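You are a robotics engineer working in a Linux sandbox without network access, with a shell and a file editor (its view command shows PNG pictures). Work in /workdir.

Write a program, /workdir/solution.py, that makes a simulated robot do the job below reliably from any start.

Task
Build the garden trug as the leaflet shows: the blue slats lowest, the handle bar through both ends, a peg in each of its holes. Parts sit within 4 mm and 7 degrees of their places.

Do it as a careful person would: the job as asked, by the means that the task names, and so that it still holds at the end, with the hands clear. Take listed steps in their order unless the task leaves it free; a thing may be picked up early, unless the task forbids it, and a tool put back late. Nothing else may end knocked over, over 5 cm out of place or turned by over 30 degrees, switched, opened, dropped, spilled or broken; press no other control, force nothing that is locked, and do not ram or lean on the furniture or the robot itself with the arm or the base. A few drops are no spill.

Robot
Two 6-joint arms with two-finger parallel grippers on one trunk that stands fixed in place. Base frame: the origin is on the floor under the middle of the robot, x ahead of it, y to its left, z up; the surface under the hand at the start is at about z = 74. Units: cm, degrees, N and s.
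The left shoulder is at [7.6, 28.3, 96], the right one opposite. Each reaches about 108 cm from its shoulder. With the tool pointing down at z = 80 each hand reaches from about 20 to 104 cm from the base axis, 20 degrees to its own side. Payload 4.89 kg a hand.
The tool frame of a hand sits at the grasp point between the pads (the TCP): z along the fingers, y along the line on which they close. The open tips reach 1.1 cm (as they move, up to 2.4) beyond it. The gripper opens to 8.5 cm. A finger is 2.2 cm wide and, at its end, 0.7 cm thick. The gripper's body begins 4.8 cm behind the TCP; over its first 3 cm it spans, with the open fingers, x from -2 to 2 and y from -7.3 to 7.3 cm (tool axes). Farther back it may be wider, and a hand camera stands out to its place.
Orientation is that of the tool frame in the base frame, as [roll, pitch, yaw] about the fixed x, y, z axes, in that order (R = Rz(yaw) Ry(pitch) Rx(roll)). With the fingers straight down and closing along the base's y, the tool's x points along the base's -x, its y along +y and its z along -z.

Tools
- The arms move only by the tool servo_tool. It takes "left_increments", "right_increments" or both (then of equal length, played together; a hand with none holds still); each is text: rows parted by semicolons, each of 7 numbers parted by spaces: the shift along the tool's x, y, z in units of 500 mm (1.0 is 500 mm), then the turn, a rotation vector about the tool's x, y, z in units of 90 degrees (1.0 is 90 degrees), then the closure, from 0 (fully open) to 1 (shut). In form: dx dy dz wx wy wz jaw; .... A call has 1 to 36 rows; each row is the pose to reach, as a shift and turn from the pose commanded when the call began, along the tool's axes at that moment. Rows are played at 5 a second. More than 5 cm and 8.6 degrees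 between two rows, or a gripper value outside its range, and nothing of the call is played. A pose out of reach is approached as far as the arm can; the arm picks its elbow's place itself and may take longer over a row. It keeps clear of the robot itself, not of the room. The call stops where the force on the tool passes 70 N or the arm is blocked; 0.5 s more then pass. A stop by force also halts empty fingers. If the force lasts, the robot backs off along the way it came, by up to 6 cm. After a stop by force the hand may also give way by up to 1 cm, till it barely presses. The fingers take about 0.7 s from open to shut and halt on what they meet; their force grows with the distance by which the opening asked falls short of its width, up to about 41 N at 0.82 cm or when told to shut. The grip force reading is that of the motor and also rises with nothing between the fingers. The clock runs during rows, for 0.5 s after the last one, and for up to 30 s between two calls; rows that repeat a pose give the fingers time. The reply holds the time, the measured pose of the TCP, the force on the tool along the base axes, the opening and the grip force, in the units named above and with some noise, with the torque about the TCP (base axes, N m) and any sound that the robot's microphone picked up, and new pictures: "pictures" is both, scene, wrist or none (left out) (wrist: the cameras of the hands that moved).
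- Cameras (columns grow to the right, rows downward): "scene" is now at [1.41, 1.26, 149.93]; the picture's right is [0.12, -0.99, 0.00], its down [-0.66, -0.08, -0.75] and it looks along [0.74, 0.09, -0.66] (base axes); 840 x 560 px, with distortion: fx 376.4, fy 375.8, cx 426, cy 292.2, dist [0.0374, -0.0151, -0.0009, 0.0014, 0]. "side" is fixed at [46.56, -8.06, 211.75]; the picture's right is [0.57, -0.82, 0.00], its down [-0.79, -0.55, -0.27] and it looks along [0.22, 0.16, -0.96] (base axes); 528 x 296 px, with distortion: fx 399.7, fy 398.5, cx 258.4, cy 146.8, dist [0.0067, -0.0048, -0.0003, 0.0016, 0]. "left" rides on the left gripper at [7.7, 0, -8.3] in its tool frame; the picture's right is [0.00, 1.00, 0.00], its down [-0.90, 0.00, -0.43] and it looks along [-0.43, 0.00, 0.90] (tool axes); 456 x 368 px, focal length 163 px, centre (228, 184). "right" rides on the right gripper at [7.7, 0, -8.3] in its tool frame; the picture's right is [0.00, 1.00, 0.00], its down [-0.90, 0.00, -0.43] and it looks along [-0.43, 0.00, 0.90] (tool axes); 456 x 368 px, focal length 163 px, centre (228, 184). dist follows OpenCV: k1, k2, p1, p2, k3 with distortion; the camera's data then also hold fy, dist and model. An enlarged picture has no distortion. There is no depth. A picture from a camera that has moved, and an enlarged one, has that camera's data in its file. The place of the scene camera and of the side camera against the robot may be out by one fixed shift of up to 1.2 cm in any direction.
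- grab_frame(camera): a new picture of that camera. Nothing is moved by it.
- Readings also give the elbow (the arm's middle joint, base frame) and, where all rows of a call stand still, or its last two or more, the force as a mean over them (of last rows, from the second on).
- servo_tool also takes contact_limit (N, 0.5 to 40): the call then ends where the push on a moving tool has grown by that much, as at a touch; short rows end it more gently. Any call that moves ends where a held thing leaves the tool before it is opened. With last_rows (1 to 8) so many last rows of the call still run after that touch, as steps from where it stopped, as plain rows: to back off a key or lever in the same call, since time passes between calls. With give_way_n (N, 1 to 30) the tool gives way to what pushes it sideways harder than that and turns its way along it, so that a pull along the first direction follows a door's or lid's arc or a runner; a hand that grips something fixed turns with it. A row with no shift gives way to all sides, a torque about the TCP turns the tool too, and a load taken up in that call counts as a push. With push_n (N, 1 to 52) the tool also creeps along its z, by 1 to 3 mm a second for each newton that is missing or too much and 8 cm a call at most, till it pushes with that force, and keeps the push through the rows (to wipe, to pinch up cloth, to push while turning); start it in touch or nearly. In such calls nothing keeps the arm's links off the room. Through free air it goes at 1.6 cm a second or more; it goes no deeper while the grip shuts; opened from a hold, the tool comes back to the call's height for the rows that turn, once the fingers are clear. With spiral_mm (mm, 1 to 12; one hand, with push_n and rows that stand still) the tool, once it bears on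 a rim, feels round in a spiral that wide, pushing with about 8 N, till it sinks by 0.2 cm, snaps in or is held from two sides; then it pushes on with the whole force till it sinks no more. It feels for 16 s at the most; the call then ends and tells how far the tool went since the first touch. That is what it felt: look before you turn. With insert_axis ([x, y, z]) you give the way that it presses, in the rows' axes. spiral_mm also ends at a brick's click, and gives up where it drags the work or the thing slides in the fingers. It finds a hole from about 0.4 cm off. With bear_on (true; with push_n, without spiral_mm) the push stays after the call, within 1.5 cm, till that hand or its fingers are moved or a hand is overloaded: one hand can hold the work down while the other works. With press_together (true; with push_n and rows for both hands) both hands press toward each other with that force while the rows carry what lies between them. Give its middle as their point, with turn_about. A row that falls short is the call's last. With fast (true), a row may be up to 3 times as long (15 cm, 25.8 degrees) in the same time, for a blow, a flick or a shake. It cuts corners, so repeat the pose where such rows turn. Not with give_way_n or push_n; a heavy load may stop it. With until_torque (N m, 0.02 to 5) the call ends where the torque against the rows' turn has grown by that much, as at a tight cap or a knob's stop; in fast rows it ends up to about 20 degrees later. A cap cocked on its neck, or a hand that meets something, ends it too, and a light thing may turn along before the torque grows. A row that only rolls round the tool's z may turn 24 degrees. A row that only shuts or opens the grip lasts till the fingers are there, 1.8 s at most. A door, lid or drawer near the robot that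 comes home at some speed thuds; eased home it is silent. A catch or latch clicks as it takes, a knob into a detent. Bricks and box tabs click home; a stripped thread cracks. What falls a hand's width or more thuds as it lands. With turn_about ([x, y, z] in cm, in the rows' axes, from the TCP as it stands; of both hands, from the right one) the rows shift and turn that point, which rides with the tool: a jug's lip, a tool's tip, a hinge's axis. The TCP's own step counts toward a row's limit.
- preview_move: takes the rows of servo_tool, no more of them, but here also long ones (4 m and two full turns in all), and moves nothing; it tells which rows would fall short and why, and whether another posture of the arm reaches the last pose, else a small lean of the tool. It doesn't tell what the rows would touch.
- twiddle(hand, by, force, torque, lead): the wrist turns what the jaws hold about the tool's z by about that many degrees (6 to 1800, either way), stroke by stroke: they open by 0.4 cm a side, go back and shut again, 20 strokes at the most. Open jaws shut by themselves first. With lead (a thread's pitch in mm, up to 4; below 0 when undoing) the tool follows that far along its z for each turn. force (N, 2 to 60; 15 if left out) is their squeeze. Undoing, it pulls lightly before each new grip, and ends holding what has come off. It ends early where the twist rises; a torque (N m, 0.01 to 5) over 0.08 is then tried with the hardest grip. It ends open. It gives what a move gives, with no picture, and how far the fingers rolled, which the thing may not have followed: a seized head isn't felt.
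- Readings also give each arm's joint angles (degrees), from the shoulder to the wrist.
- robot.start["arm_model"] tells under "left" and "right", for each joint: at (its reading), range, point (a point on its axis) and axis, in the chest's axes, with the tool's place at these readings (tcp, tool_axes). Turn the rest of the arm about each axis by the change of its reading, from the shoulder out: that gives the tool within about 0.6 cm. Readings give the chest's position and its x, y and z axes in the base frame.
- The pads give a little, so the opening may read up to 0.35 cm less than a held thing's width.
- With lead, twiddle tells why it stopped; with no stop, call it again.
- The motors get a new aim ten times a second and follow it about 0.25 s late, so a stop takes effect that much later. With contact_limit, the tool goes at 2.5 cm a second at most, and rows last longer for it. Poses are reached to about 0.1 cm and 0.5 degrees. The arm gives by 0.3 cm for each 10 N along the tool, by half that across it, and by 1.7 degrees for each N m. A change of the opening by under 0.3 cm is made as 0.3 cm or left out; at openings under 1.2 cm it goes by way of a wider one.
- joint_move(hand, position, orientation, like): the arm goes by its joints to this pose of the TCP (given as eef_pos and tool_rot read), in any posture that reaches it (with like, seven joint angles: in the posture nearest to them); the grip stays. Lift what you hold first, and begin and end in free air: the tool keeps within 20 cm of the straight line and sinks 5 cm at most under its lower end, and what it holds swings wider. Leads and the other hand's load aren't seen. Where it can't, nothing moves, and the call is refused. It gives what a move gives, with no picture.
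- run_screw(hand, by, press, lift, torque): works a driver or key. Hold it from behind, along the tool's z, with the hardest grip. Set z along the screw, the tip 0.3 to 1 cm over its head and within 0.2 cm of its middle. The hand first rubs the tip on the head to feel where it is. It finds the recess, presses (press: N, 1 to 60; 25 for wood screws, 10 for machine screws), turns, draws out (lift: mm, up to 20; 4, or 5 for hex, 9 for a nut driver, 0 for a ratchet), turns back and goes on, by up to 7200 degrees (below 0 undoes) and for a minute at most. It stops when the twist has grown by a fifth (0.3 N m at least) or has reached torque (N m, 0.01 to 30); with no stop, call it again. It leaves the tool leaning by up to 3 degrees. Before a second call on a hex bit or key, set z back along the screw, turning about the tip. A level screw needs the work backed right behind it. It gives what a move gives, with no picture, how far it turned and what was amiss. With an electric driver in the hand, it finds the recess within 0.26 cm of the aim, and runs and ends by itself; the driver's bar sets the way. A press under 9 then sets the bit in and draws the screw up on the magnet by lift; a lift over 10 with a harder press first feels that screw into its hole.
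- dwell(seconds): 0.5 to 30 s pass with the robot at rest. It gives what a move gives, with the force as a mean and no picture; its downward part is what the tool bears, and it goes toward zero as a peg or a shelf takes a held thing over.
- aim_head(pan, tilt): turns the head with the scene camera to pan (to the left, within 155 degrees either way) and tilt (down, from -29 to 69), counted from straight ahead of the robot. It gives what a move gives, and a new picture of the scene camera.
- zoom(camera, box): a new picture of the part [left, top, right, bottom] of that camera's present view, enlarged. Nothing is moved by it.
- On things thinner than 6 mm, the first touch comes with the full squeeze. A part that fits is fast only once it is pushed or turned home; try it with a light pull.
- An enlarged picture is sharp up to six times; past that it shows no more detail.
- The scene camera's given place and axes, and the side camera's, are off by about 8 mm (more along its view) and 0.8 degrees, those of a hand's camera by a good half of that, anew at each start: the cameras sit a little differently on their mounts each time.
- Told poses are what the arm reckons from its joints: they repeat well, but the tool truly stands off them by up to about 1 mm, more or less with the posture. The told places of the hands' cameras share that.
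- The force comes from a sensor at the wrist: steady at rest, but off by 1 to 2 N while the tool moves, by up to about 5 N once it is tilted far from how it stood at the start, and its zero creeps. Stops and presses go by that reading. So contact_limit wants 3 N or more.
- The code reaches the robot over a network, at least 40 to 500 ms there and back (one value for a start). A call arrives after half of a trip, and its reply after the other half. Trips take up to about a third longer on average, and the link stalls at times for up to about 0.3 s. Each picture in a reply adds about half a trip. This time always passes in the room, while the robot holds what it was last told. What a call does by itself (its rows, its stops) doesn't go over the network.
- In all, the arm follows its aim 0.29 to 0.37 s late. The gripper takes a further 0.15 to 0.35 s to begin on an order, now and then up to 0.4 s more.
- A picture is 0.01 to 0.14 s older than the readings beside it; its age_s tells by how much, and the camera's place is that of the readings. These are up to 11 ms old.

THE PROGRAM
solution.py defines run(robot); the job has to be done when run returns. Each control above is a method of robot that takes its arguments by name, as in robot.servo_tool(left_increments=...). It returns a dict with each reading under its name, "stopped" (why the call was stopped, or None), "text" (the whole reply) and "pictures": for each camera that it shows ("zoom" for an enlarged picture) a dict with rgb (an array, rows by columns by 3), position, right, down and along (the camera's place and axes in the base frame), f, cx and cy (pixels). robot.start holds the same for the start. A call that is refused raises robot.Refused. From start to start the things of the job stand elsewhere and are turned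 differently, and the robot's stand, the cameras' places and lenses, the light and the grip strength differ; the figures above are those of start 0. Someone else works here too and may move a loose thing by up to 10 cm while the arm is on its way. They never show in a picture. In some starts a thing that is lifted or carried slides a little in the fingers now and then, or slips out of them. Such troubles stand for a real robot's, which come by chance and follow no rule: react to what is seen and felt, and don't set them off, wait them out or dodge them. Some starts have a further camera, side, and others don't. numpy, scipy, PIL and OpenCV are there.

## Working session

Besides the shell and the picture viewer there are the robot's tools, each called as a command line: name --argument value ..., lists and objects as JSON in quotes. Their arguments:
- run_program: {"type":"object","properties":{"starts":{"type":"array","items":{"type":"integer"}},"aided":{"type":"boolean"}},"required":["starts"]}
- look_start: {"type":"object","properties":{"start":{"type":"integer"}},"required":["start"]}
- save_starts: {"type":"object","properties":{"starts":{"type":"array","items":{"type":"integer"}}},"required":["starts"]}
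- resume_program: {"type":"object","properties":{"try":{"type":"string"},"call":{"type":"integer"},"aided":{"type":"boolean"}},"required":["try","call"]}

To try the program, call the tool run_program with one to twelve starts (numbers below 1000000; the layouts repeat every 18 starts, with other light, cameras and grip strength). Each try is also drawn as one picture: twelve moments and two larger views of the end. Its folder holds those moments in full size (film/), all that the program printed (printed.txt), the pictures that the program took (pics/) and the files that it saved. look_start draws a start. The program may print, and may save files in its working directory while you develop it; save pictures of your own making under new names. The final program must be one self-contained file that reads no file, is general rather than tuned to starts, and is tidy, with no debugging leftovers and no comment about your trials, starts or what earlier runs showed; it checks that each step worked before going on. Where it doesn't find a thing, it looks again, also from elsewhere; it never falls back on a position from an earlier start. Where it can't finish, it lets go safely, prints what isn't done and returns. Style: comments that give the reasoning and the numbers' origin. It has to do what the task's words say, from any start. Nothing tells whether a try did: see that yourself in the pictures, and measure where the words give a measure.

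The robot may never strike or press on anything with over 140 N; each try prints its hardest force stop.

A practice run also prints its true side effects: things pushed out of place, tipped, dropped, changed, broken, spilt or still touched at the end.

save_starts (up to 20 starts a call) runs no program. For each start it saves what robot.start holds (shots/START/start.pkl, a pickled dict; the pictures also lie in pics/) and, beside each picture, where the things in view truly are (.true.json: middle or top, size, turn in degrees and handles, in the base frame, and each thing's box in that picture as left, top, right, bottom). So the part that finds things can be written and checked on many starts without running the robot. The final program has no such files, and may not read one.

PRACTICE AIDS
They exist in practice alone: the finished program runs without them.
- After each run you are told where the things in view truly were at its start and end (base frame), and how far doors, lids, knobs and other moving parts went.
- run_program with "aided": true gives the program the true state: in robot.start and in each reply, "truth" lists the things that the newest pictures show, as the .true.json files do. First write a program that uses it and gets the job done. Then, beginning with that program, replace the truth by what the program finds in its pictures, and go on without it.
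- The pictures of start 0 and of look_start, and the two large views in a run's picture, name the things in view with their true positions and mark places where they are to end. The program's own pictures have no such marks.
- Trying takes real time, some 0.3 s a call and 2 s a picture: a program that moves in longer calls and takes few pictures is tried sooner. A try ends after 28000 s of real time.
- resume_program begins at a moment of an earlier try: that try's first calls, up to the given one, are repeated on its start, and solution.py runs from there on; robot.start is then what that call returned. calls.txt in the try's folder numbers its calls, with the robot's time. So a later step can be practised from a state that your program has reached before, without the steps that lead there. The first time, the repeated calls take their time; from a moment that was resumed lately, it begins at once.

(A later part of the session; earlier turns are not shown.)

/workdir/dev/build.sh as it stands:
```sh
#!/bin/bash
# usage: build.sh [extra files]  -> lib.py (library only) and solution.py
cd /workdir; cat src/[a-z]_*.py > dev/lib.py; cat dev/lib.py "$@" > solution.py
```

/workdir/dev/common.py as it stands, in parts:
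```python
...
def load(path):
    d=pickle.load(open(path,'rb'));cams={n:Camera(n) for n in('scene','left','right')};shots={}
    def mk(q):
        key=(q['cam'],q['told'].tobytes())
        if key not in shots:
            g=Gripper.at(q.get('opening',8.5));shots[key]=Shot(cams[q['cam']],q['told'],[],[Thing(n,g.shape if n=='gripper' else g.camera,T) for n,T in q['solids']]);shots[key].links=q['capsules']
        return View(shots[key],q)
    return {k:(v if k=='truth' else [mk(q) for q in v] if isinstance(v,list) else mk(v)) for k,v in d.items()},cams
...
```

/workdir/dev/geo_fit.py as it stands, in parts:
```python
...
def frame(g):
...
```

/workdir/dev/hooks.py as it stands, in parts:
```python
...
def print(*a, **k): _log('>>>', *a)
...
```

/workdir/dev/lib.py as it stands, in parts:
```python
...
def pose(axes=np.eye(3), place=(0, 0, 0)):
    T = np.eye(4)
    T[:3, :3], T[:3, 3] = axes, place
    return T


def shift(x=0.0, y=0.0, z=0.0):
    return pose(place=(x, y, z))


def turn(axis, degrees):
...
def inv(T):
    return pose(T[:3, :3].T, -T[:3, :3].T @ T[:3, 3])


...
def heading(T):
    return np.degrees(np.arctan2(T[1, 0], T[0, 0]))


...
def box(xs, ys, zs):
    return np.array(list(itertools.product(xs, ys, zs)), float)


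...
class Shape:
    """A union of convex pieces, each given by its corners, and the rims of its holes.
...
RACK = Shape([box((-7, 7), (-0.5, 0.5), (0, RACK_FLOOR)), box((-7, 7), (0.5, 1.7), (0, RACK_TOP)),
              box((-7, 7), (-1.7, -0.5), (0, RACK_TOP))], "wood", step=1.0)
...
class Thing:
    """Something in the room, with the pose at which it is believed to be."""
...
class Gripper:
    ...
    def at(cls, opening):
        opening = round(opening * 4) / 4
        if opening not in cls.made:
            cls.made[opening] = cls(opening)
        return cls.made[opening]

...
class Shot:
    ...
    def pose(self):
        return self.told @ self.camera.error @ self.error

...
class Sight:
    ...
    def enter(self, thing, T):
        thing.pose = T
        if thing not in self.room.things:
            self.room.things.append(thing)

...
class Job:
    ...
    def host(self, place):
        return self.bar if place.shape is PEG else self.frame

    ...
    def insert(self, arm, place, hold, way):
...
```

View /workdir/start0/pics/000_scene.png

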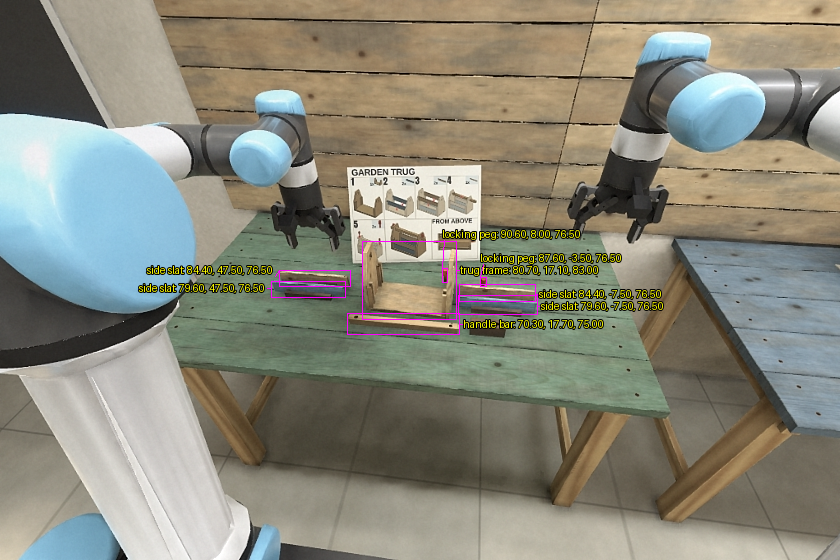

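```bash
cd /workdir && head -60 runs/009_start0/log.txt | cut -c1-220; echo ------; head -50 runs/009_start2/log.txt | cut -c1-220
```

```text
[  4     8s]  fit o001_find_leaflet.jpg sheet 0.74/180 d0.92 [101.49  16.99  74.05] rpy[  0.    0.  -80.8]
[  5    14s] outlook left True [ 85.51  21.61 103.54] rpy[-164.4    8.7 -178.9] cpu 0.1
[  7    14s]  fit o002_sight_frame.jpg frame 0.96/435 d0.53 [80.23 16.38 74.72] rpy[-0.4 -0.2 87.8]
[  8    19s] outlook left True [80.4   1.35 98.63] rpy[134.2  22.6 170.4] cpu 0.2
[  9    19s]  fit o003_sight_frame.jpg frame 0.89/509 d1.61 [80.25 16.13 73.66] rpy[-0.3 -0.1 87.8]
[ 10    25s] outlook left True [67.28 15.62 97.87] rpy[131.7  15.3  83.2] cpu 0.2
[ 11    25s]  fit o004_sight_frame.jpg frame 0.93/561 d0.54 [79.89 17.62 73.71] rpy[-0.2 -0.  87.7]
[ 12    33s] outlook left True [67.23 16.34 97.83] rpy[-132.    15.2  -83.3] cpu 0.2
[ 13    33s]  fit o005_sight_frame.jpg frame 0.98/613 d1.19 [81.01 16.32 74.93] rpy[ 0.1 -0.2 87.9]
[ 15    44s] outlook right True [ 81.85  10.67 103.8 ] rpy[166.1  11.5 148.7] cpu 0.1
[ 17    44s]  fit o006_sight_frame.jpg frame 0.53/545 d0.35 [80.9  17.17 73.7 ] rpy[ 0.3 -1.  88.8]
[ 17    44s] >>> the frame is not where it was
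[ 20    52s]  fit o007_find_leaflet.jpg sheet 0.74/180 d0.92 [101.49  16.99  74.05] rpy[  0.    0.  -80.8]
[ 21    58s] outlook left True [ 85.51  21.52 103.55] rpy[-164.4    8.8 -178.9] cpu 0.1
[ 22    58s]  fit o008_sight_frame.jpg frame 0.97/435 d0.62 [80.22 16.41 74.73] rpy[-0.3 -0.2 87.9]
[ 23    62s] outlook left True [80.38  1.22 98.58] rpy[134.4  22.7 170.6] cpu 0.1
[ 24    62s]  fit o009_sight_frame.jpg frame 0.60/593 d1.49 [80.66 16.24 73.6 ] rpy[ 0.1 -0.3 90.3]
[ 25    68s] outlook left True [67.23 15.52 97.85] rpy[131.8  15.3  83.2] cpu 0.2
[ 26    68s]  fit o010_sight_frame.jpg frame 0.94/554 d0.44 [79.92 17.6  73.71] rpy[-0.2 -0.  87.7]
[ 27    77s] outlook left True [67.21 16.28 97.83] rpy[-132.    15.2  -83.5] cpu 0.2
[ 28    77s]  fit o011_sight_frame.jpg frame 0.96/637 d1.38 [80.98 16.33 74.92] rpy[ 0.1 -0.2 87.9]
[ 30    87s] outlook right True [ 81.85  10.59 103.79] rpy[166.1  11.4 148.6] cpu 0.2
[ 31    87s]  fit o012_sight_frame.jpg frame 0.94/524 d0.74 [80.74 17.48 74.6 ] rpy[-0.5 -0.1 87.8]
[ 32    94s] outlook right True [67.29 16.21 97.82] rpy[-132.    15.2  -83.3] cpu 0.2
[ 33    94s]  fit o013_sight_frame.jpg frame 0.95/642 d0.53 [80.03 16.88 74.05] rpy[ 0.1 -0.3 88.1]
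[ 34    98s] outlook right True [ 79.23   3.55 100.26] rpy[ 149.1   41.8 -162. ] cpu 0.2
[ 35    98s]  fit o014_sight_frame.jpg frame 0.95/468 d2.52 [80.27 17.   74.44] rpy[-0.4 -0.3 87.8]
[ 36   105s] outlook right True [67.27 15.52 97.84] rpy[131.8  15.1  83.3] cpu 0.2
[ 37   105s]  fit o015_sight_frame.jpg frame 0.92/562 d1.03 [80.66 17.39 74.64] rpy[-0.1  0.2 87.5]
[ 39   111s]  fit o016_sight_frame.jpg frame 0.91/641 d2.10 [81.83 15.78 74.53] rpy[ 0.2  0.1 88. ]
[ 39   111s]  fit o017_calibrate.jpg frame 0.95/4960 d0.85 [80.76 17.05 74.05] rpy[-0.   0.  87.9]
[ 39   111s] calibrated [('scene', array([-1.39,  1.58, -0.35,  0.3 ,  0.  ,  0.16])), ('left', array([ 0.88,  0.28,  0.77,  0.16, -0.01, -0.15])), ('right', array([-0.37,  0.09,  0.64,  0.4 , -0.07, -0.13]))] level 74.0
[ 41   113s]  fit o018_find_leaflet.jpg sheet 0.67/180 d0.60 [100.09  18.19  74.14] rpy[ -0.   -0.  -81.1]
[ 44   113s]  fit o019_confirm.jpg frame 0.91/1237 d0.59 [80.71 17.06 74.04] rpy[-0.   0.  87.9]
[ 44   113s]  fit o020_seek.jpg blue slat 0.98/241 d0.36 [79.54 -7.64 76.53] rpy[-0.  -0.  89.9]
[ 44   113s]  fit o021_seek.jpg blue slat 0.98/276 d0.56 [79.63 47.43 76.54] rpy[-0.  -0.  89.9]
[ 44   113s]  fit o022_seek.jpg bar 1.00/641 d0.27 [70.25 17.69 75.02] rpy[-0.   0.  89.7]
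[ 44   113s]  fit o023_seek.jpg plain slat 0.99/262 d0.82 [84.44 47.43 76.55] rpy[-0. -0. 90.]
[ 44   113s]  fit o024_seek.jpg plain slat 0.95/199 d0.34 [84.34 -7.53 76.55] rpy[-0.   0.  89.8]
[ 44   113s]  fit o025_seek.jpg peg 1.00/126 d0.08 [90.65  7.91 76.54] rpy[ 0.  -0.  -3.2]
[ 44   113s]  fit o026_seek.jpg peg 0.92/134 d0.01 [87.55 -3.56 76.55] rpy[ -0.   0. -10.]
[ 44   113s]  fit o027_seek.jpg block 1.00/206 d0.15 [70.88 -5.02 74.04] rpy[-0.  -0.  89.9]
[ 44   113s] plan bar [70.25 17.69 75.02] -> [80.7  17.07 89.04] 2.46 left [-14.5   -0.     1.83] rpy[180. -15.  -0.] cpu 0.2
[ 45   138s] outlook right True [ 75.19   6.51 122.05] rpy[ 161.    29.8 -155. ] cpu 1.0
[ 46   141s]   route left [[48.0, 27.0, 107.0], [61.0, 9.0, 86.0], [70.0, 3.0, 82.0]] cpu 2.6
[ 49   151s]  fit o028_confirm.jpg bar 0.92/334 d0.11 [70.36 17.67 75.01] rpy[-0.  -0.  89.7]
[ 53   162s] took left 2.0 [ 0.1 -0.8  0.5]
[ 53   162s]   route left [[67.0, 5.0, 82.0], [67.0, 33.0, 82.0], [78.0, 59.0, 86.0], [82.0, 60.0, 91.0]] cpu 1.0
[ 58   177s]  fit o029_measure.jpg bar 0.97/702 d0.05  | frame 0.89/1187 d0.07 
[ 58   177s]   measured st 0 off [ 0.07 -0.   -0.8   0.49  3.02  0.08] grip [ 0.12 -0.01  0.08  0.62 -2.83  0.2 ] F [-0.2  0.6 -2.1] w 2.0
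[ 60   183s]   guided [ 0.02 -0.01  0.04  0.21  0.02  0.11] [-0.1  0.6 -2.1]
[ 63   183s]  fit o030_measure.jpg bar 0.98/724 d0.07  | frame 0.89/1188 d0.02 
[ 63   183s]   measured st 0 off [-0.01 -0.03 -0.04  0.3   0.08  0.03] grip [ 0.07 -0.01  0.12  0.7  -2.89  0.3 ] F [-0.1  0.6 -2.1] w 2.0
[ 64   186s]   guided [-0.   -0.05  0.03  0.3   0.08  0.03] [-0.1  0.7 -2.5]
[ 66   197s]   guided [-0.06 -0.06 -0.01  0.29  0.28 -0.07] [-0.2  1.3 -3.4]
[ 69   197s]  fit o031_measure.jpg bar 0.96/684 d0.10  | frame 0.91/1201 d0.03 
[ 69   197s]   measured st 1 off [-0.07 -0.03 -0.04  0.34  0.41  0.  ] grip [ 0.08 -0.    0.11  0.79 -3.03  0.18] F [-0.2  1.3 -3.4] w 2.0
[ 71   202s]   guided [ 0.05 -0.01  0.01 -0.04 -0.5   0.08] [-0.2  0.9 -2. ]
[ 73   207s]   guided [ 0.06 -0.03 -0.05 -0.14  0.2   0.15] [-0.2  1.  -2.3]
[ 76   207s]  fit o032_measure.jpg bar 0.97/652 d0.07  | frame 0.90/1190 d0.05 
------
[  4     8s]  fit o001_find_leaflet.jpg sheet 0.64/180 d0.14 [85.26 26.9  74.08] rpy[ -0.   0. -85.]
[  5    13s] outlook left True [ 78.23  21.62 103.62] rpy[180.   0. 180.] cpu 0.1
[  7    13s]  fit o002_sight_frame.jpg frame 0.96/535 d0.41 [72.51 21.35 73.69] rpy[ 0.3  0.2 88.1]
[  8    19s] outlook left True [56.74 21.33 97.84] rpy[131.8  15.3  83.1] cpu 0.2
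[  9    19s]  fit o003_sight_frame.jpg frame 0.69/631 d1.14 [72.86 20.62 73.47] rpy[ 1.3 -1.5 90.8]
[ 10    27s] outlook left True [56.71 21.96 97.86] rpy[-131.8   15.1  -83.3] cpu 0.2
[ 11    27s]  fit o004_sight_frame.jpg frame 0.97/659 d1.54 [72.82 21.59 73.91] rpy[-0.2  0.1 87.8]
[ 12    32s] outlook left True [77.11 37.53 96.72] rpy[-166.5  -32.4 -123.8] cpu 0.3
[ 13    32s]  fit o005_sight_frame.jpg frame 0.96/367 d1.30 [72.58 21.3  73.74] rpy[-0.   0.3 88.2]
[ 15    42s] outlook right True [ 72.01  19.37 104.32] rpy[173.7  16.8 178.8] cpu 0.2
[ 17    42s]  fit o006_sight_frame.jpg frame 0.93/592 d1.21 [72.21 21.74 73.8 ] rpy[-0.1 -0.2 88.1]
[ 18    47s] outlook right True [56.8  21.33 97.86] rpy[131.7  15.3  83.1] cpu 0.2
[ 19    47s]  fit o007_sight_frame.jpg frame 0.93/601 d1.45 [72.78 21.88 73.92] rpy[-0.2 -0.2 88.1]
[ 20    55s] outlook right True [56.8  21.99 97.89] rpy[-131.9   15.3  -83.2] cpu 0.2
[ 21    55s]  fit o008_sight_frame.jpg frame 0.97/616 d1.02 [72.48 21.19 73.74] rpy[ 0.3  0.  87.9]
[ 22    60s] outlook right True [70.11  7.72 99.2 ] rpy[-137.7   29.7  -18.3] cpu 0.2
[ 23    60s]  fit o009_sight_frame.jpg frame 0.97/458 d1.16 [72.78 21.34 73.66] rpy[-0.   0.4 88. ]
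[ 25    67s]  fit o010_sight_frame.jpg frame 0.95/615 d0.90 [72.43 21.71 73.67] rpy[ 0.6 -0.5 88. ]
[ 25    67s]  fit o011_calibrate.jpg frame 0.90/5112 d0.20 [72.39 21.34 74.15] rpy[-0.   0.  88.2]
[ 25    67s] >>> the cameras do not agree on where the frame stands
[ 27    69s]  fit o012_find_leaflet.jpg sheet 0.77/180 d0.36 [85.13 26.86 74.06] rpy[ -0.    0.  -84.9]
[ 28    75s] outlook left True [ 78.14  21.58 103.63] rpy[-180.    -0.1 -179.9] cpu 0.1
[ 29    75s]  fit o013_sight_frame.jpg frame 0.96/540 d0.44 [72.5  21.34 73.69] rpy[ 0.3  0.2 88.1]
[ 30    80s] outlook left True [56.59 21.27 97.82] rpy[131.7  15.1  83.3] cpu 0.2
[ 31    80s]  fit o014_sight_frame.jpg frame 0.93/666 d1.46 [72.57 21.36 73.71] rpy[ 0.4 -0.2 88.2]
[ 32    88s] outlook left True [56.63 21.93 97.88] rpy[-131.9   15.1  -83.5] cpu 0.2
[ 33    88s]  fit o015_sight_frame.jpg frame 0.97/658 d1.61 [72.86 21.57 73.9 ] rpy[-0.2  0.2 87.8]
[ 34    93s] outlook left True [77.01 37.49 96.71] rpy[-166.5  -32.5 -124.2] cpu 0.4
[ 35    93s]  fit o016_sight_frame.jpg frame 0.96/367 d1.24 [72.61 21.28 73.72] rpy[-0.   0.3 88.2]
[ 37   103s] outlook right True [ 71.97  19.31 104.39] rpy[173.5  16.7 178.8] cpu 0.2
[ 38   103s]  fit o017_sight_frame.jpg frame 0.92/594 d1.20 [72.2  21.72 73.79] rpy[-0.  -0.3 88.1]
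[ 39   108s] outlook right True [56.72 21.26 97.83] rpy[131.7  15.2  83.1] cpu 0.2
[ 40   108s]  fit o018_sight_frame.jpg frame 0.91/600 d1.40 [72.77 21.85 73.92] rpy[-0.2 -0.2 88.1]
[ 41   116s] outlook right True [56.7  21.92 97.85] rpy[-131.8   15.3  -83.4] cpu 0.2
[ 42   116s]  fit o019_sight_frame.jpg frame 0.95/620 d1.40 [72.5  21.17 73.72] rpy[ 0.3  0.  87.9]
[ 43   121s] outlook right True [70.03  7.63 99.2 ] rpy[-137.6   29.4  -18.4] cpu 0.2
[ 44   121s]  fit o020_sight_frame.jpg frame 0.95/457 d1.24 [72.78 21.34 73.66] rpy[ 0.   0.4 88. ]
[ 46   128s]  fit o021_sight_frame.jpg frame 0.96/615 d0.75 [72.36 21.67 73.63] rpy[ 0.6 -0.5 88. ]
[ 46   128s]  fit o022_calibrate.jpg frame 0.95/5125 d0.16 [72.52 21.49 73.99] rpy[ 0.  0. 88.]
[ 46   128s] calibrated [('scene', array([-0.53,  0.39, -0.27,  0.46,  0.36, -0.48])), ('left', array([-0.02, -0.04, -0.35, -0.26,  0.22,  0.18])), ('right', array([ 0.01,  0.32,  0.03, -0.15, -0.2 , -0.21]))] level 73.9
[ 48   130s]  fit o023_find_leaflet.jpg sheet 0.54/180 d0.63 [85.74 26.74 74.09] rpy[ -0.    0.  -83.7]
[ 51   130s]  fit o024_seek.jpg blue slat 0.96/306 d0.49 [69.73 47.46 76.5 ] rpy[ 0.   0.  89.9]
[ 51   130s]  fit o025_seek.jpg blue slat 0.97/229 d0.21 [69.64 -7.53 76.49] rpy[-0.   0.  89.9]
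[ 51   130s]  fit o026_seek.jpg bar 0.99/694 d0.16 [58.99 19.32 74.98] rpy[-0.   0.  77.5]
[ 51   130s]  fit o027_seek.jpg plain slat 0.96/228 d0.55 [74.45 -7.53 76.49] rpy[-0.  -0.  89.9]
[ 51   130s]  fit o028_seek.jpg plain slat 0.97/260 d0.92 [74.52 47.47 76.49] rpy[-0.   0.  89.9]
[ 51   130s]  fit o029_seek.jpg peg 1.00/196 d0.22 [63.43 41.61 76.49] rpy[ 0.  -0.  -2.6]
[ 51   130s]  fit o030_seek.jpg peg 1.00/206 d0.08 [85.38 -4.6  76.49] rpy[  0.   -0.  -13.3]
[ 51   130s]  fit o031_seek.jpg block 1.00/172 d0.14 [61.04 -4.98 73.99] rpy[-0. -0. 90.]
[ 51   130s] plan bar [58.99 19.32 74.98] -> [72.55 21.5  88.99] 2.73 right [-14.5    0.     1.83] rpy[180.  15. 180.] cpu 0.2
```

```bash
cd /workdir && cat runs/009_start7/log.txt | cut -c1-220; ls runs/009_start7; cat runs/009_start7/printed.txt | tail -30
```

```text
[  4     8s]  fit o001_find_leaflet.jpg sheet 0.83/180 d0.65 [87.46 24.23 74.03] rpy[ -0.    0.  -93.3]
[  5    15s] outlook left True [ 77.75  15.47 103.61] rpy[180.    0.  179.9] cpu 0.1
[  7    15s]  fit o002_sight_frame.jpg frame 0.96/527 d1.19 [73.87 12.43 74.73] rpy[-0.3  0.2 87.3]
[  8    21s] outlook left True [56.19 15.14 97.84] rpy[131.9  15.   83.2] cpu 0.2
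[  9    21s]  fit o003_sight_frame.jpg frame 0.94/616 d1.39 [73.38 12.75 74.46] rpy[ 0.3  0.5 87. ]
[ 10    30s] outlook left True [56.18 15.84 97.84] rpy[-131.9   15.1  -83.3] cpu 0.2
[ 11    30s]  fit o004_sight_frame.jpg frame 0.95/499 d1.42 [73.52 12.07 74.54] rpy[-0.3  0.4 87.2]
[ 12    36s] outlook left True [76.61 31.32 96.71] rpy[-166.4  -32.6 -124. ] cpu 0.3
[ 13    36s]  fit o005_sight_frame.jpg frame 0.94/390 d0.24 [73.99 12.8  74.71] rpy[-0.1 -0.1 87.3]
[ 15    46s] outlook right True [ 71.47  13.2  104.27] rpy[173.7  16.8 179.1] cpu 0.1
[ 17    46s]  fit o006_sight_frame.jpg frame 0.92/769 d0.66 [73.29 12.11 74.35] rpy[ 0.2  0.2 87. ]
[ 18    53s] outlook right True [56.18 15.15 97.88] rpy[132.   15.1  83.5] cpu 0.2
[ 19    53s]  fit o007_sight_frame.jpg frame 0.95/640 d1.37 [73.33 13.1  73.96] rpy[ 0.3  0.  87.1]
[ 20    62s] outlook right True [56.14 15.79 97.85] rpy[-131.9   15.1  -83.4] cpu 0.1
[ 21    62s]  fit o008_sight_frame.jpg frame 0.97/497 d1.90 [73.83 11.8  74.53] rpy[-0.1  0.3 86.8]
[ 22    67s] outlook right True [69.51  1.53 99.27] rpy[-137.5   29.5  -18.2] cpu 0.2
[ 23    67s]  fit o009_sight_frame.jpg frame 0.94/410 d1.84 [74.76 12.16 74.38] rpy[-0.3 -0.  86.7]
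[ 25    75s]  fit o010_sight_frame.jpg frame 0.95/642 d0.97 [71.41 15.59 74.2 ] rpy[ 1.1 -0.8 87.5]
[ 25    75s]  fit o011_calibrate.jpg frame 0.95/4969 d0.22 [73.96 12.49 74.03] rpy[ 0.   0.  86.8]
[ 25    75s] calibrated [('scene', array([ 1.19,  0.36,  1.49,  0.95,  1.17, -0.32])), ('left', array([-0.06, -0.04,  0.77,  0.23, -0.02,  0.54])), ('right', array([ 0.31,  0.12,  0.69, -0.23,  0.01,  0.2 ]))] level 74.0
[ 27    78s]  fit o012_find_leaflet.jpg sheet 0.74/180 d0.63 [89.91 20.89 74.06] rpy[ -0.    0.  -92.1]
[ 30    78s]  fit o013_seek.jpg blue slat 0.97/230 d0.51 [ 74.61 -17.55  76.54] rpy[-0.   0.  89.9]
[ 30    78s]  fit o014_seek.jpg blue slat 0.98/262 d0.75 [74.69 37.43 76.53] rpy[ 0.   0.  89.9]
[ 30    78s]  fit o015_seek.jpg bar 0.99/655 d0.09 [60.83 19.74 75.02] rpy[-0.  0. 76.]
[ 30    78s]  fit o016_seek.jpg plain slat 0.94/230 d0.41 [ 79.4  -17.54  76.54] rpy[ 0.  -0.  89.8]
[ 30    78s]  fit o017_seek.jpg plain slat 0.97/238 d0.86 [79.45 37.4  76.53] rpy[ 0.   0.  90.1]
[ 30    78s]  fit o018_seek.jpg peg 1.00/190 d0.07 [60.72 -2.2  76.53] rpy[  0.   -0.  -11.4]
[ 30    78s]  fit o019_seek.jpg block 1.00/171 d0.06 [ 66.03 -15.05  74.02] rpy[-0.  0. 90.]
[ 30    78s] plan bar [60.83 19.74 75.02] -> [73.96 12.5  89.03] 2.80 right [-14.5    0.     1.83] rpy[180.  15. 180.] cpu 0.2
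[ 31   105s] outlook left True [ 76.6   13.79 101.98] rpy[-162.1   -0.2 -149.9] cpu 0.8
[ 35   113s]  fit o020_confirm.jpg bar 0.72/584 d0.16 [62.15 22.4  75.  ] rpy[-0.   0.  75.8]
[ 35   113s] >>> the bar is not where it was
[ 40   125s] plan bar [62.89 25.37 75.  ] -> [73.95 12.5  89.03] 2.86 right [-14.5    0.     1.83] rpy[180.  15. 180.] cpu 0.1
[ 41   133s] outlook left True [ 76.59  13.8  102.01] rpy[-161.9    0.1 -150.1] cpu 0.8
[ 45   141s]  fit o021_confirm.jpg bar 0.97/583 d0.28 [63.74 28.78 74.99] rpy[-0.   0.  75.8]
[ 45   141s] >>> the bar is not where it was
[ 50   153s] plan bar [63.77 28.75 74.98] -> [73.96 12.5  89.03] 2.90 right [-14.5    0.     1.83] rpy[180.  15. 180.] cpu 0.1
[ 51   162s] outlook left True [ 76.55  13.8  101.95] rpy[-162.3    0.  -150. ] cpu 0.8
[ 55   170s]  fit o022_confirm.jpg bar 0.98/584 d0.04 [63.74 28.77 74.98] rpy[-0.1  0.  75.8]
[ 59   181s] took right 2.0 [-0.2 -0.3 -1.2]
[ 59   181s]   route right None cpu 2.4
[ 60   189s]   route right None cpu 2.8
[ 60   189s]   route right [[62.0, -30.0, 86.0], [72.0, -30.0, 91.0]] cpu 2.5
[ 64   202s]  fit o023_measure.jpg bar 0.97/516 d0.02  | frame 0.96/1049 d0.04 
[ 64   202s]   measured st 0 off [ 0.02 -0.   -0.04 -0.49  0.03 -0.18] grip [-0.01  0.04  0.03  0.3   0.03  0.08] F [-0.7 -0.1 -1.4] w 2.0
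[ 66   207s]   guided [ 0.05 -0.08  0.1  -0.01  0.24  0.25] [-0.3  0.1 -1.3]
[ 68   219s]   guided [-0.12 -0.    0.07  0.09 -0.06  0.28] [-0.3 -0.4 -1.4]
[ 71   219s]  fit o024_measure.jpg bar 0.96/466 d0.09  | frame 0.94/1091 d0.07 
[ 71   219s]   measured st 1 off [-0.16  0.05  0.06 -0.19  0.19  0.34] grip [-0.    0.05 -0.03  0.58  0.3   0.01] F [-0.3 -0.4 -1.4] w 2.0
[ 73   224s]   guided [ 0.03  0.04  0.06 -0.09  0.19 -0.24] [ 0.3 -0.8 -2.3]
[ 74   229s]   guided [-0.05  0.01  0.01 -0.1   0.09 -0.24] [-0.7 -0.6 -1.3]
[ 77   229s]  fit o025_measure.jpg bar 0.96/400 d0.09  | frame 0.95/1107 d0.03 
[ 77   229s]   measured st 2 off [-0.05  0.01  0.   -0.16  0.11 -0.17] grip [-0.01  0.07 -0.02  0.63  0.33 -0.06] F [-0.7 -0.6 -1.3] w 2.0
[ 78   232s]   guided [ 0.14  0.03  0.04 -0.16  0.11 -0.17] [ 0.1 -0.4 -1.3]
[ 84   242s] plan peg [60.72 -2.19 76.52] -> [74.65 25.42 89.73] 4.45 left [0.5 0.  3.1] rpy[180.   0. 180.] cpu 4.4
[ 85   255s] outlook right True [ 82.24   8.27 103.46] rpy[137.7 -29.5 161.6] cpu 0.3
[ 89   264s]  fit o026_confirm.jpg peg 0.99/175 d0.03 [60.69 -2.21 76.52] rpy[  0.   -0.  -30.5]
[ 93   275s] took left 1.56 [-0.2  0.3 -1.3]
[ 93   275s]   route left [[61.0, 8.0, 85.0], [71.0, 27.0, 98.0], [75.0, 26.0, 98.0]] cpu 0.9
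[ 97   284s]  fit o027_measure.jpg peg 0.99/185 d0.05  | frame 0.96/305 d0.04  | bar 0.98/268 d0.13 
[ 97   284s]   measured st 0 off [-0.13  0.02  0.14 -0.19 -0.63 -0.06] grip [ 0.04 -0.04 -0.01  0.08 -0.7  -0.21] F [-0.7  0.2 -0.8] w 1.56
[ 99   290s]   guided [-0.    0.05  0.05  0.22 -0.14  0.43] [-0.1 -0.3 -0.5]
[101   294s]   guided [-0.01  0.05 -0.03  0.12  0.37 -0.06] [ 0.4 -0.1  0.2]
[104   294s]  fit o028_measure.jpg peg 0.98/169 d0.03  | frame 0.98/328 d0.04  | bar 0.98/248 d0.03 
[104   294s]   measured st 1 off [-0.05  0.05 -0.05  0.28  1.03 -0.03] grip [ 0.01 -0.03  0.03  0.02 -0.02 -0.21] F [ 0.4 -0.1  0.2] w 1.56
[106   299s]   guided [-0.02  0.03  0.01 -0.12 -0.07 -0.04] [ 0.1 -0.3 -0.9]
[107   302s]   guided [-0.03  0.01 -0.   -0.12 -0.07 -0.04] [-0.2 -0.2 -0.5]
[114   317s] >>> no part
[117   317s] >>> no part
[117   317s] cpu 54
calls.txt
film
film.png
log.txt
o001_find_leaflet.jpg
o002_sight_frame.jpg
o003_sight_frame.jpg
o004_sight_frame.jpg
o005_sight_frame.jpg
o006_sight_frame.jpg
o007_sight_frame.jpg
o008_sight_frame.jpg
o009_sight_frame.jpg
o010_sight_frame.jpg
o011_calibrate.jpg
o012_find_leaflet.jpg
o013_seek.jpg
o014_seek.jpg
o015_seek.jpg
o016_seek.jpg
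o017_seek.jpg
o018_seek.jpg
o019_seek.jpg
o020_confirm.jpg
o021_confirm.jpg
o022_confirm.jpg
o023_measure.jpg
o024_measure.jpg
o025_measure.jpg
o026_confirm.jpg
o027_measure.jpg
o028_measure.jpg
pics
printed.txt
solution.py
[ 35] >>> the bar is not where it was
[ 45] >>> the bar is not where it was
[114] >>> no part
[117] >>> no part
```

```bash
cd /workdir && ls shots/9 shots/9/pics; python3 - <<'E'
import json,glob
d=json.load(open('shots/9/pics/000_scene.true.json'))
print(json.dumps(d)[:1500])
E
cat dev/only_bar.py; sed -n 1,12p runs/009_start4/calls.txt | cut -c1-160; grep -n -B3 -A6 "STOP" runs/009_start4/log.txt | cut -c1-200 | head -40
```

```text
shots/9:
pics
start.pkl

shots/9/pics:
000_left.json
000_left.png
000_left.true.json
000_right.json
000_right.png
000_right.true.json
000_scene.json
000_scene.png
000_scene.true.json
000_side.json
000_side.png
000_side.true.json
{"time_s": 0.0, "things": [{"name": "trug frame", "centre": [91.1, 17.6, 83.0], "size": [24.0, 12.0, 18.0], "yaw": -83.0, "tilt": 0, "foot_top_z": [74.0, 92.0], "box": [392, 224, 479, 294]}, {"name": "side slat", "centre": [89.6, 47.5, 76.5], "size": [21.4, 0.9, 3.8], "yaw": -90.0, "tilt": 0, "foot_top_z": [74.6, 78.4], "box": [309, 254, 374, 273]}, {"name": "side slat", "centre": [89.6, -7.5, 76.5], "size": [21.4, 0.9, 3.8], "yaw": -90.0, "tilt": 0, "foot_top_z": [74.6, 78.4], "box": [479, 277, 554, 297]}, {"name": "side slat", "centre": [94.4, 47.5, 76.5], "size": [21.4, 0.9, 3.8], "yaw": -90.0, "tilt": 0, "foot_top_z": [74.6, 78.4], "box": [314, 246, 378, 264]}, {"name": "side slat", "centre": [94.4, -7.5, 76.5], "size": [21.4, 0.9, 3.8], "yaw": -90.0, "tilt": 0, "foot_top_z": [74.6, 78.4], "box": [481, 267, 554, 286]}, {"name": "handle bar", "centre": [70.4, 22.8, 75.0], "size": [30.4, 2.0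, 2.0], "yaw": 84.0, "tilt": 0, "foot_top_z": [74.0, 76.0], "box": [351, 305, 457, 338]}, {"name": "locking peg", "centre": [78.6, 15.5, 76.5], "size": [1.6, 1.6, 5.0], "yaw": -129.0, "tilt": 0, "foot_top_z": [74.0, 79.0], "box": [431, 293, 437, 308]}, {"name": "locking peg", "centre": [83.3, -13.5, 76.5], "size": [1.6, 1.6, 5.0], "yaw": -171.0, "tilt": 0, "foot_top_z": [74.0, 79.0], "box": [535, 295, 542, 310]}]}
def _skip(s, r, dt, robot): s.stages = s.stages[2:]
_wrap(Job, '__init__', after=_skip)
1 2.8 s servo_tool
2 6.2 s servo_tool
3 7.5 s aim_head
4 7.9 s zoom
5 13.8 s servo_tool
6 14.0 s zoom
7 14.4 s zoom
8 19.6 s servo_tool
9 19.8 s zoom
10 27.8 s servo_tool
11 28.0 s zoom
12 36.7 s servo_tool
51-[ 75   210s]  fit o025_confirm.jpg peg 0.95/145 d0.12 [85.13  3.05 76.49] rpy[  0.  -0. -45.]
52-[ 79   220s] took left 1.6 [-0.9  0.2  0.5]
53-[ 79   220s]   route left [[84.0, 31.0, 96.0], [74.0, 31.0, 98.0]] cpu 0.9
54:[ 80   224s]   STOP servo_tool stopped in row 12 (left hand): the held thing left the tool; the commanded pose is now the measured one [('left', [-0.2, 1.1, -0.1], 0.0), ('right', [0.6, 0.4, 0.2], 
55-[ 80   224s]   TEXT heard: thud
56-[ 80   224s] >>> the peg slipped out of the fingers
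57-[ 84   228s] >>> no part
58-[ 87   228s] >>> no part
59-[ 90   228s] >>> no part
60-[ 90   228s] cpu 44
```

```bash
cd /workdir && cat > dev/world.py <<'E'
"""Offline worlds from the saved truths."""
import sys; sys.path.insert(0,'/workdir/dev')
from lib import *
import pickle,json,glob,time
np.set_printoptions(precision=1,suppress=True,linewidth=180)
class R:
    class Refused(Exception): pass
def world(n):
    r=R();r.start=pickle.load(open(f'/workdir/shots/{n}/start.pkl','rb'));job=Job(r);s,room=job.sight,job.room
    th={}
    for f in glob.glob(f'/workdir/shots/{n}/pics/*.true.json'):
        for t in json.load(open(f))['things']: th[(t['name'],*t['centre'])]=t
    th=list(th.values());at=lambda t,z:shift(*t['centre'][:2],z)@turn('z',t['yaw'])
    sl=sorted([t for t in th if t['name']=='side slat'],key=lambda t:t['centre'][0]);bx=sl[0]['centre'][0];ys=sorted(t['centre'][1] for t in sl)
    room.table=Thing('table',Shape([box((bx-28,bx+42),(ys[0]-35,ys[-1]+25),(-3,0))],step=10),shift(z=74))
    s.enter(s.frame,at([t for t in th if t['name']=='trug frame'][0],74))
    for p,t in zip([p for p in s.parts if 'slat' in p.name],sl):
        s.enter(p,at(t,76.5));room.things.append(Thing('rack',RACK,at(t,74)))
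    s.enter(job.bar,at([t for t in th if t['name']=='handle bar'][0],75))
    for p,t in zip(s.parts[5:],[t for t in th if t['name']=='locking peg']): s.enter(p,at(t,76.5))
    s.enter(s.block,shift(bx-8.7,ys[0]+2.5,74)@turn('z',90))
    s.enter(s.leaflet,shift(max(bx+15,s.frame.pose[0,3]+13),s.frame.pose[1,3]+3,74)@turn('z',-90))
    for a in job.rig.arms: a.pose=a.aim=a.rest
    return job
E
cat > dev/t_plan.py <<'E'
from world import *
for n in map(int,sys.argv[1:]):
    job=world(n);out=[];t0=time.time()
    for stage in job.stages:
        for place in sorted(stage,key=lambda p:-(job.host(p).pose@p.seat)[0,3]):
            parts=[p for p in job.sight.parts if p.shape is place.shape and p.pose is not None and p.seat is None]
            if not parts: continue
            plan,part=min([(job.plan(p,place),p) for p in parts],key=lambda e:e[0][0])
            out.append(f"{plan[0]:.1f}{plan[1].name[0] if len(plan)>1 else ''}")
            part.pose=job.host(place).pose@place.seat;part.seat=inv(job.frame.pose)@part.pose
    print(n,job.frame.pose[:2,3],round(heading(job.frame.pose)),out,round(time.time()-t0),flush=True)
E
dev/build.sh dev/debug.py dev/hooks.py; cd dev; (python3 t_plan.py 0 1 2 3 4 5 6 7 8 > ../tmp/p1.txt &  python3 t_plan.py 9 10 11 12 13 14 15 16 17 > ../tmp/p2.txt; wait); cat ../tmp/p1.txt ../tmp/p2.txt
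```

```text
0 [80.7 17.1] -92 ['4.5l', '5.0l', '4.1l', '6.5r', '3.0r', '5.7l', '9.2l'] 9
1 [86.  20.8] -112 ['5.3l', '6.6l', '4.8l', 'inf', '2.9r', '5.1l', '5.2r'] 10
2 [72.5 21.5] -92 ['4.3l', '4.5l', '3.9l', '4.1l', '2.7r', '4.2l', '4.5r'] 14
3 [81.8  5.7] -75 ['5.1l', '4.7r', '4.9l', '4.2r', '4.0r', '5.3r', '5.5l'] 15
4 [73.1 17.5] -93 ['4.4l', '4.6l', '4.0l', '4.1r', '2.6r', '4.7l', '5.0l'] 15
5 [78.7 16.1] -87 ['4.4l', '5.0l', '4.0l', '5.3r', '2.8r', '4.3l', '5.7l'] 18
6 [79.1 22. ] -90 ['4.5l', '5.0l', '4.1l', '6.6l', '2.9r', '6.4l', '5.3r'] 9
7 [74.  12.6] -93 ['4.4l', '4.3r', '4.0l', '3.9r', '2.8r', '4.4l', '6.2r'] 15
8 [75.9 13.6] -107 ['4.4l', '4.9r', '4.0l', '4.2r', '2.8r', '4.2l', '4.3r'] 20
9 [91.1 17.6] -83 ['12.1l', 'inf', '9.6l', 'inf', 'inf', '7.0r', '4.6l'] 13
10 [82.   9.3] 96 ['4.7l', '5.1r', '4.5l', '4.9r', '2.7r', '4.7r', '10.0r'] 11
11 [85.4 22.2] -89 ['4.6l', '5.4l', '4.4l', '8.4l', '5.1r', '5.6l', '4.5l'] 17
12 [74. 20.] -90 ['4.4l', '4.6l', '4.0l', '4.5l', '2.9r', '4.2l', '6.0l'] 13
13 [83.3 21.3] -92 ['4.6l', '6.7l', '4.2l', '10.0r', 'inf', '6.6l', '5.4r'] 7
14 [86.4 22. ] -101 ['5.3l', '6.7l', '5.0l', 'inf', '3.7r', '4.4l', '4.8l'] 17
15 [79.5 10.9] -90 ['4.6l', '4.9r', '4.2l', '4.5r', '3.0r', '4.5l', '6.0r'] 12
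16 [82.1 15.6] -76 ['4.4l', '5.7l', '4.0l', '6.7r', '5.2r', '5.7r', '5.5l'] 16
17 [79.8  9.3] -89 ['4.5l', '4.8r', '4.1l', '4.1r', '3.0r', '4.2r', '4.5l'] 20
```

```bash
cd /workdir && python3 - <<'E'
import cv2,numpy as np
ims=[cv2.imread(f) for f in ('runs/009_start0/o006_sight_frame.jpg','runs/009_start0/o009_sight_frame.jpg','runs/009_start2/o003_sight_frame.jpg')]
cv2.imwrite('tmp/a.jpg',np.hstack(ims))
E
```

```text
(no output)
```

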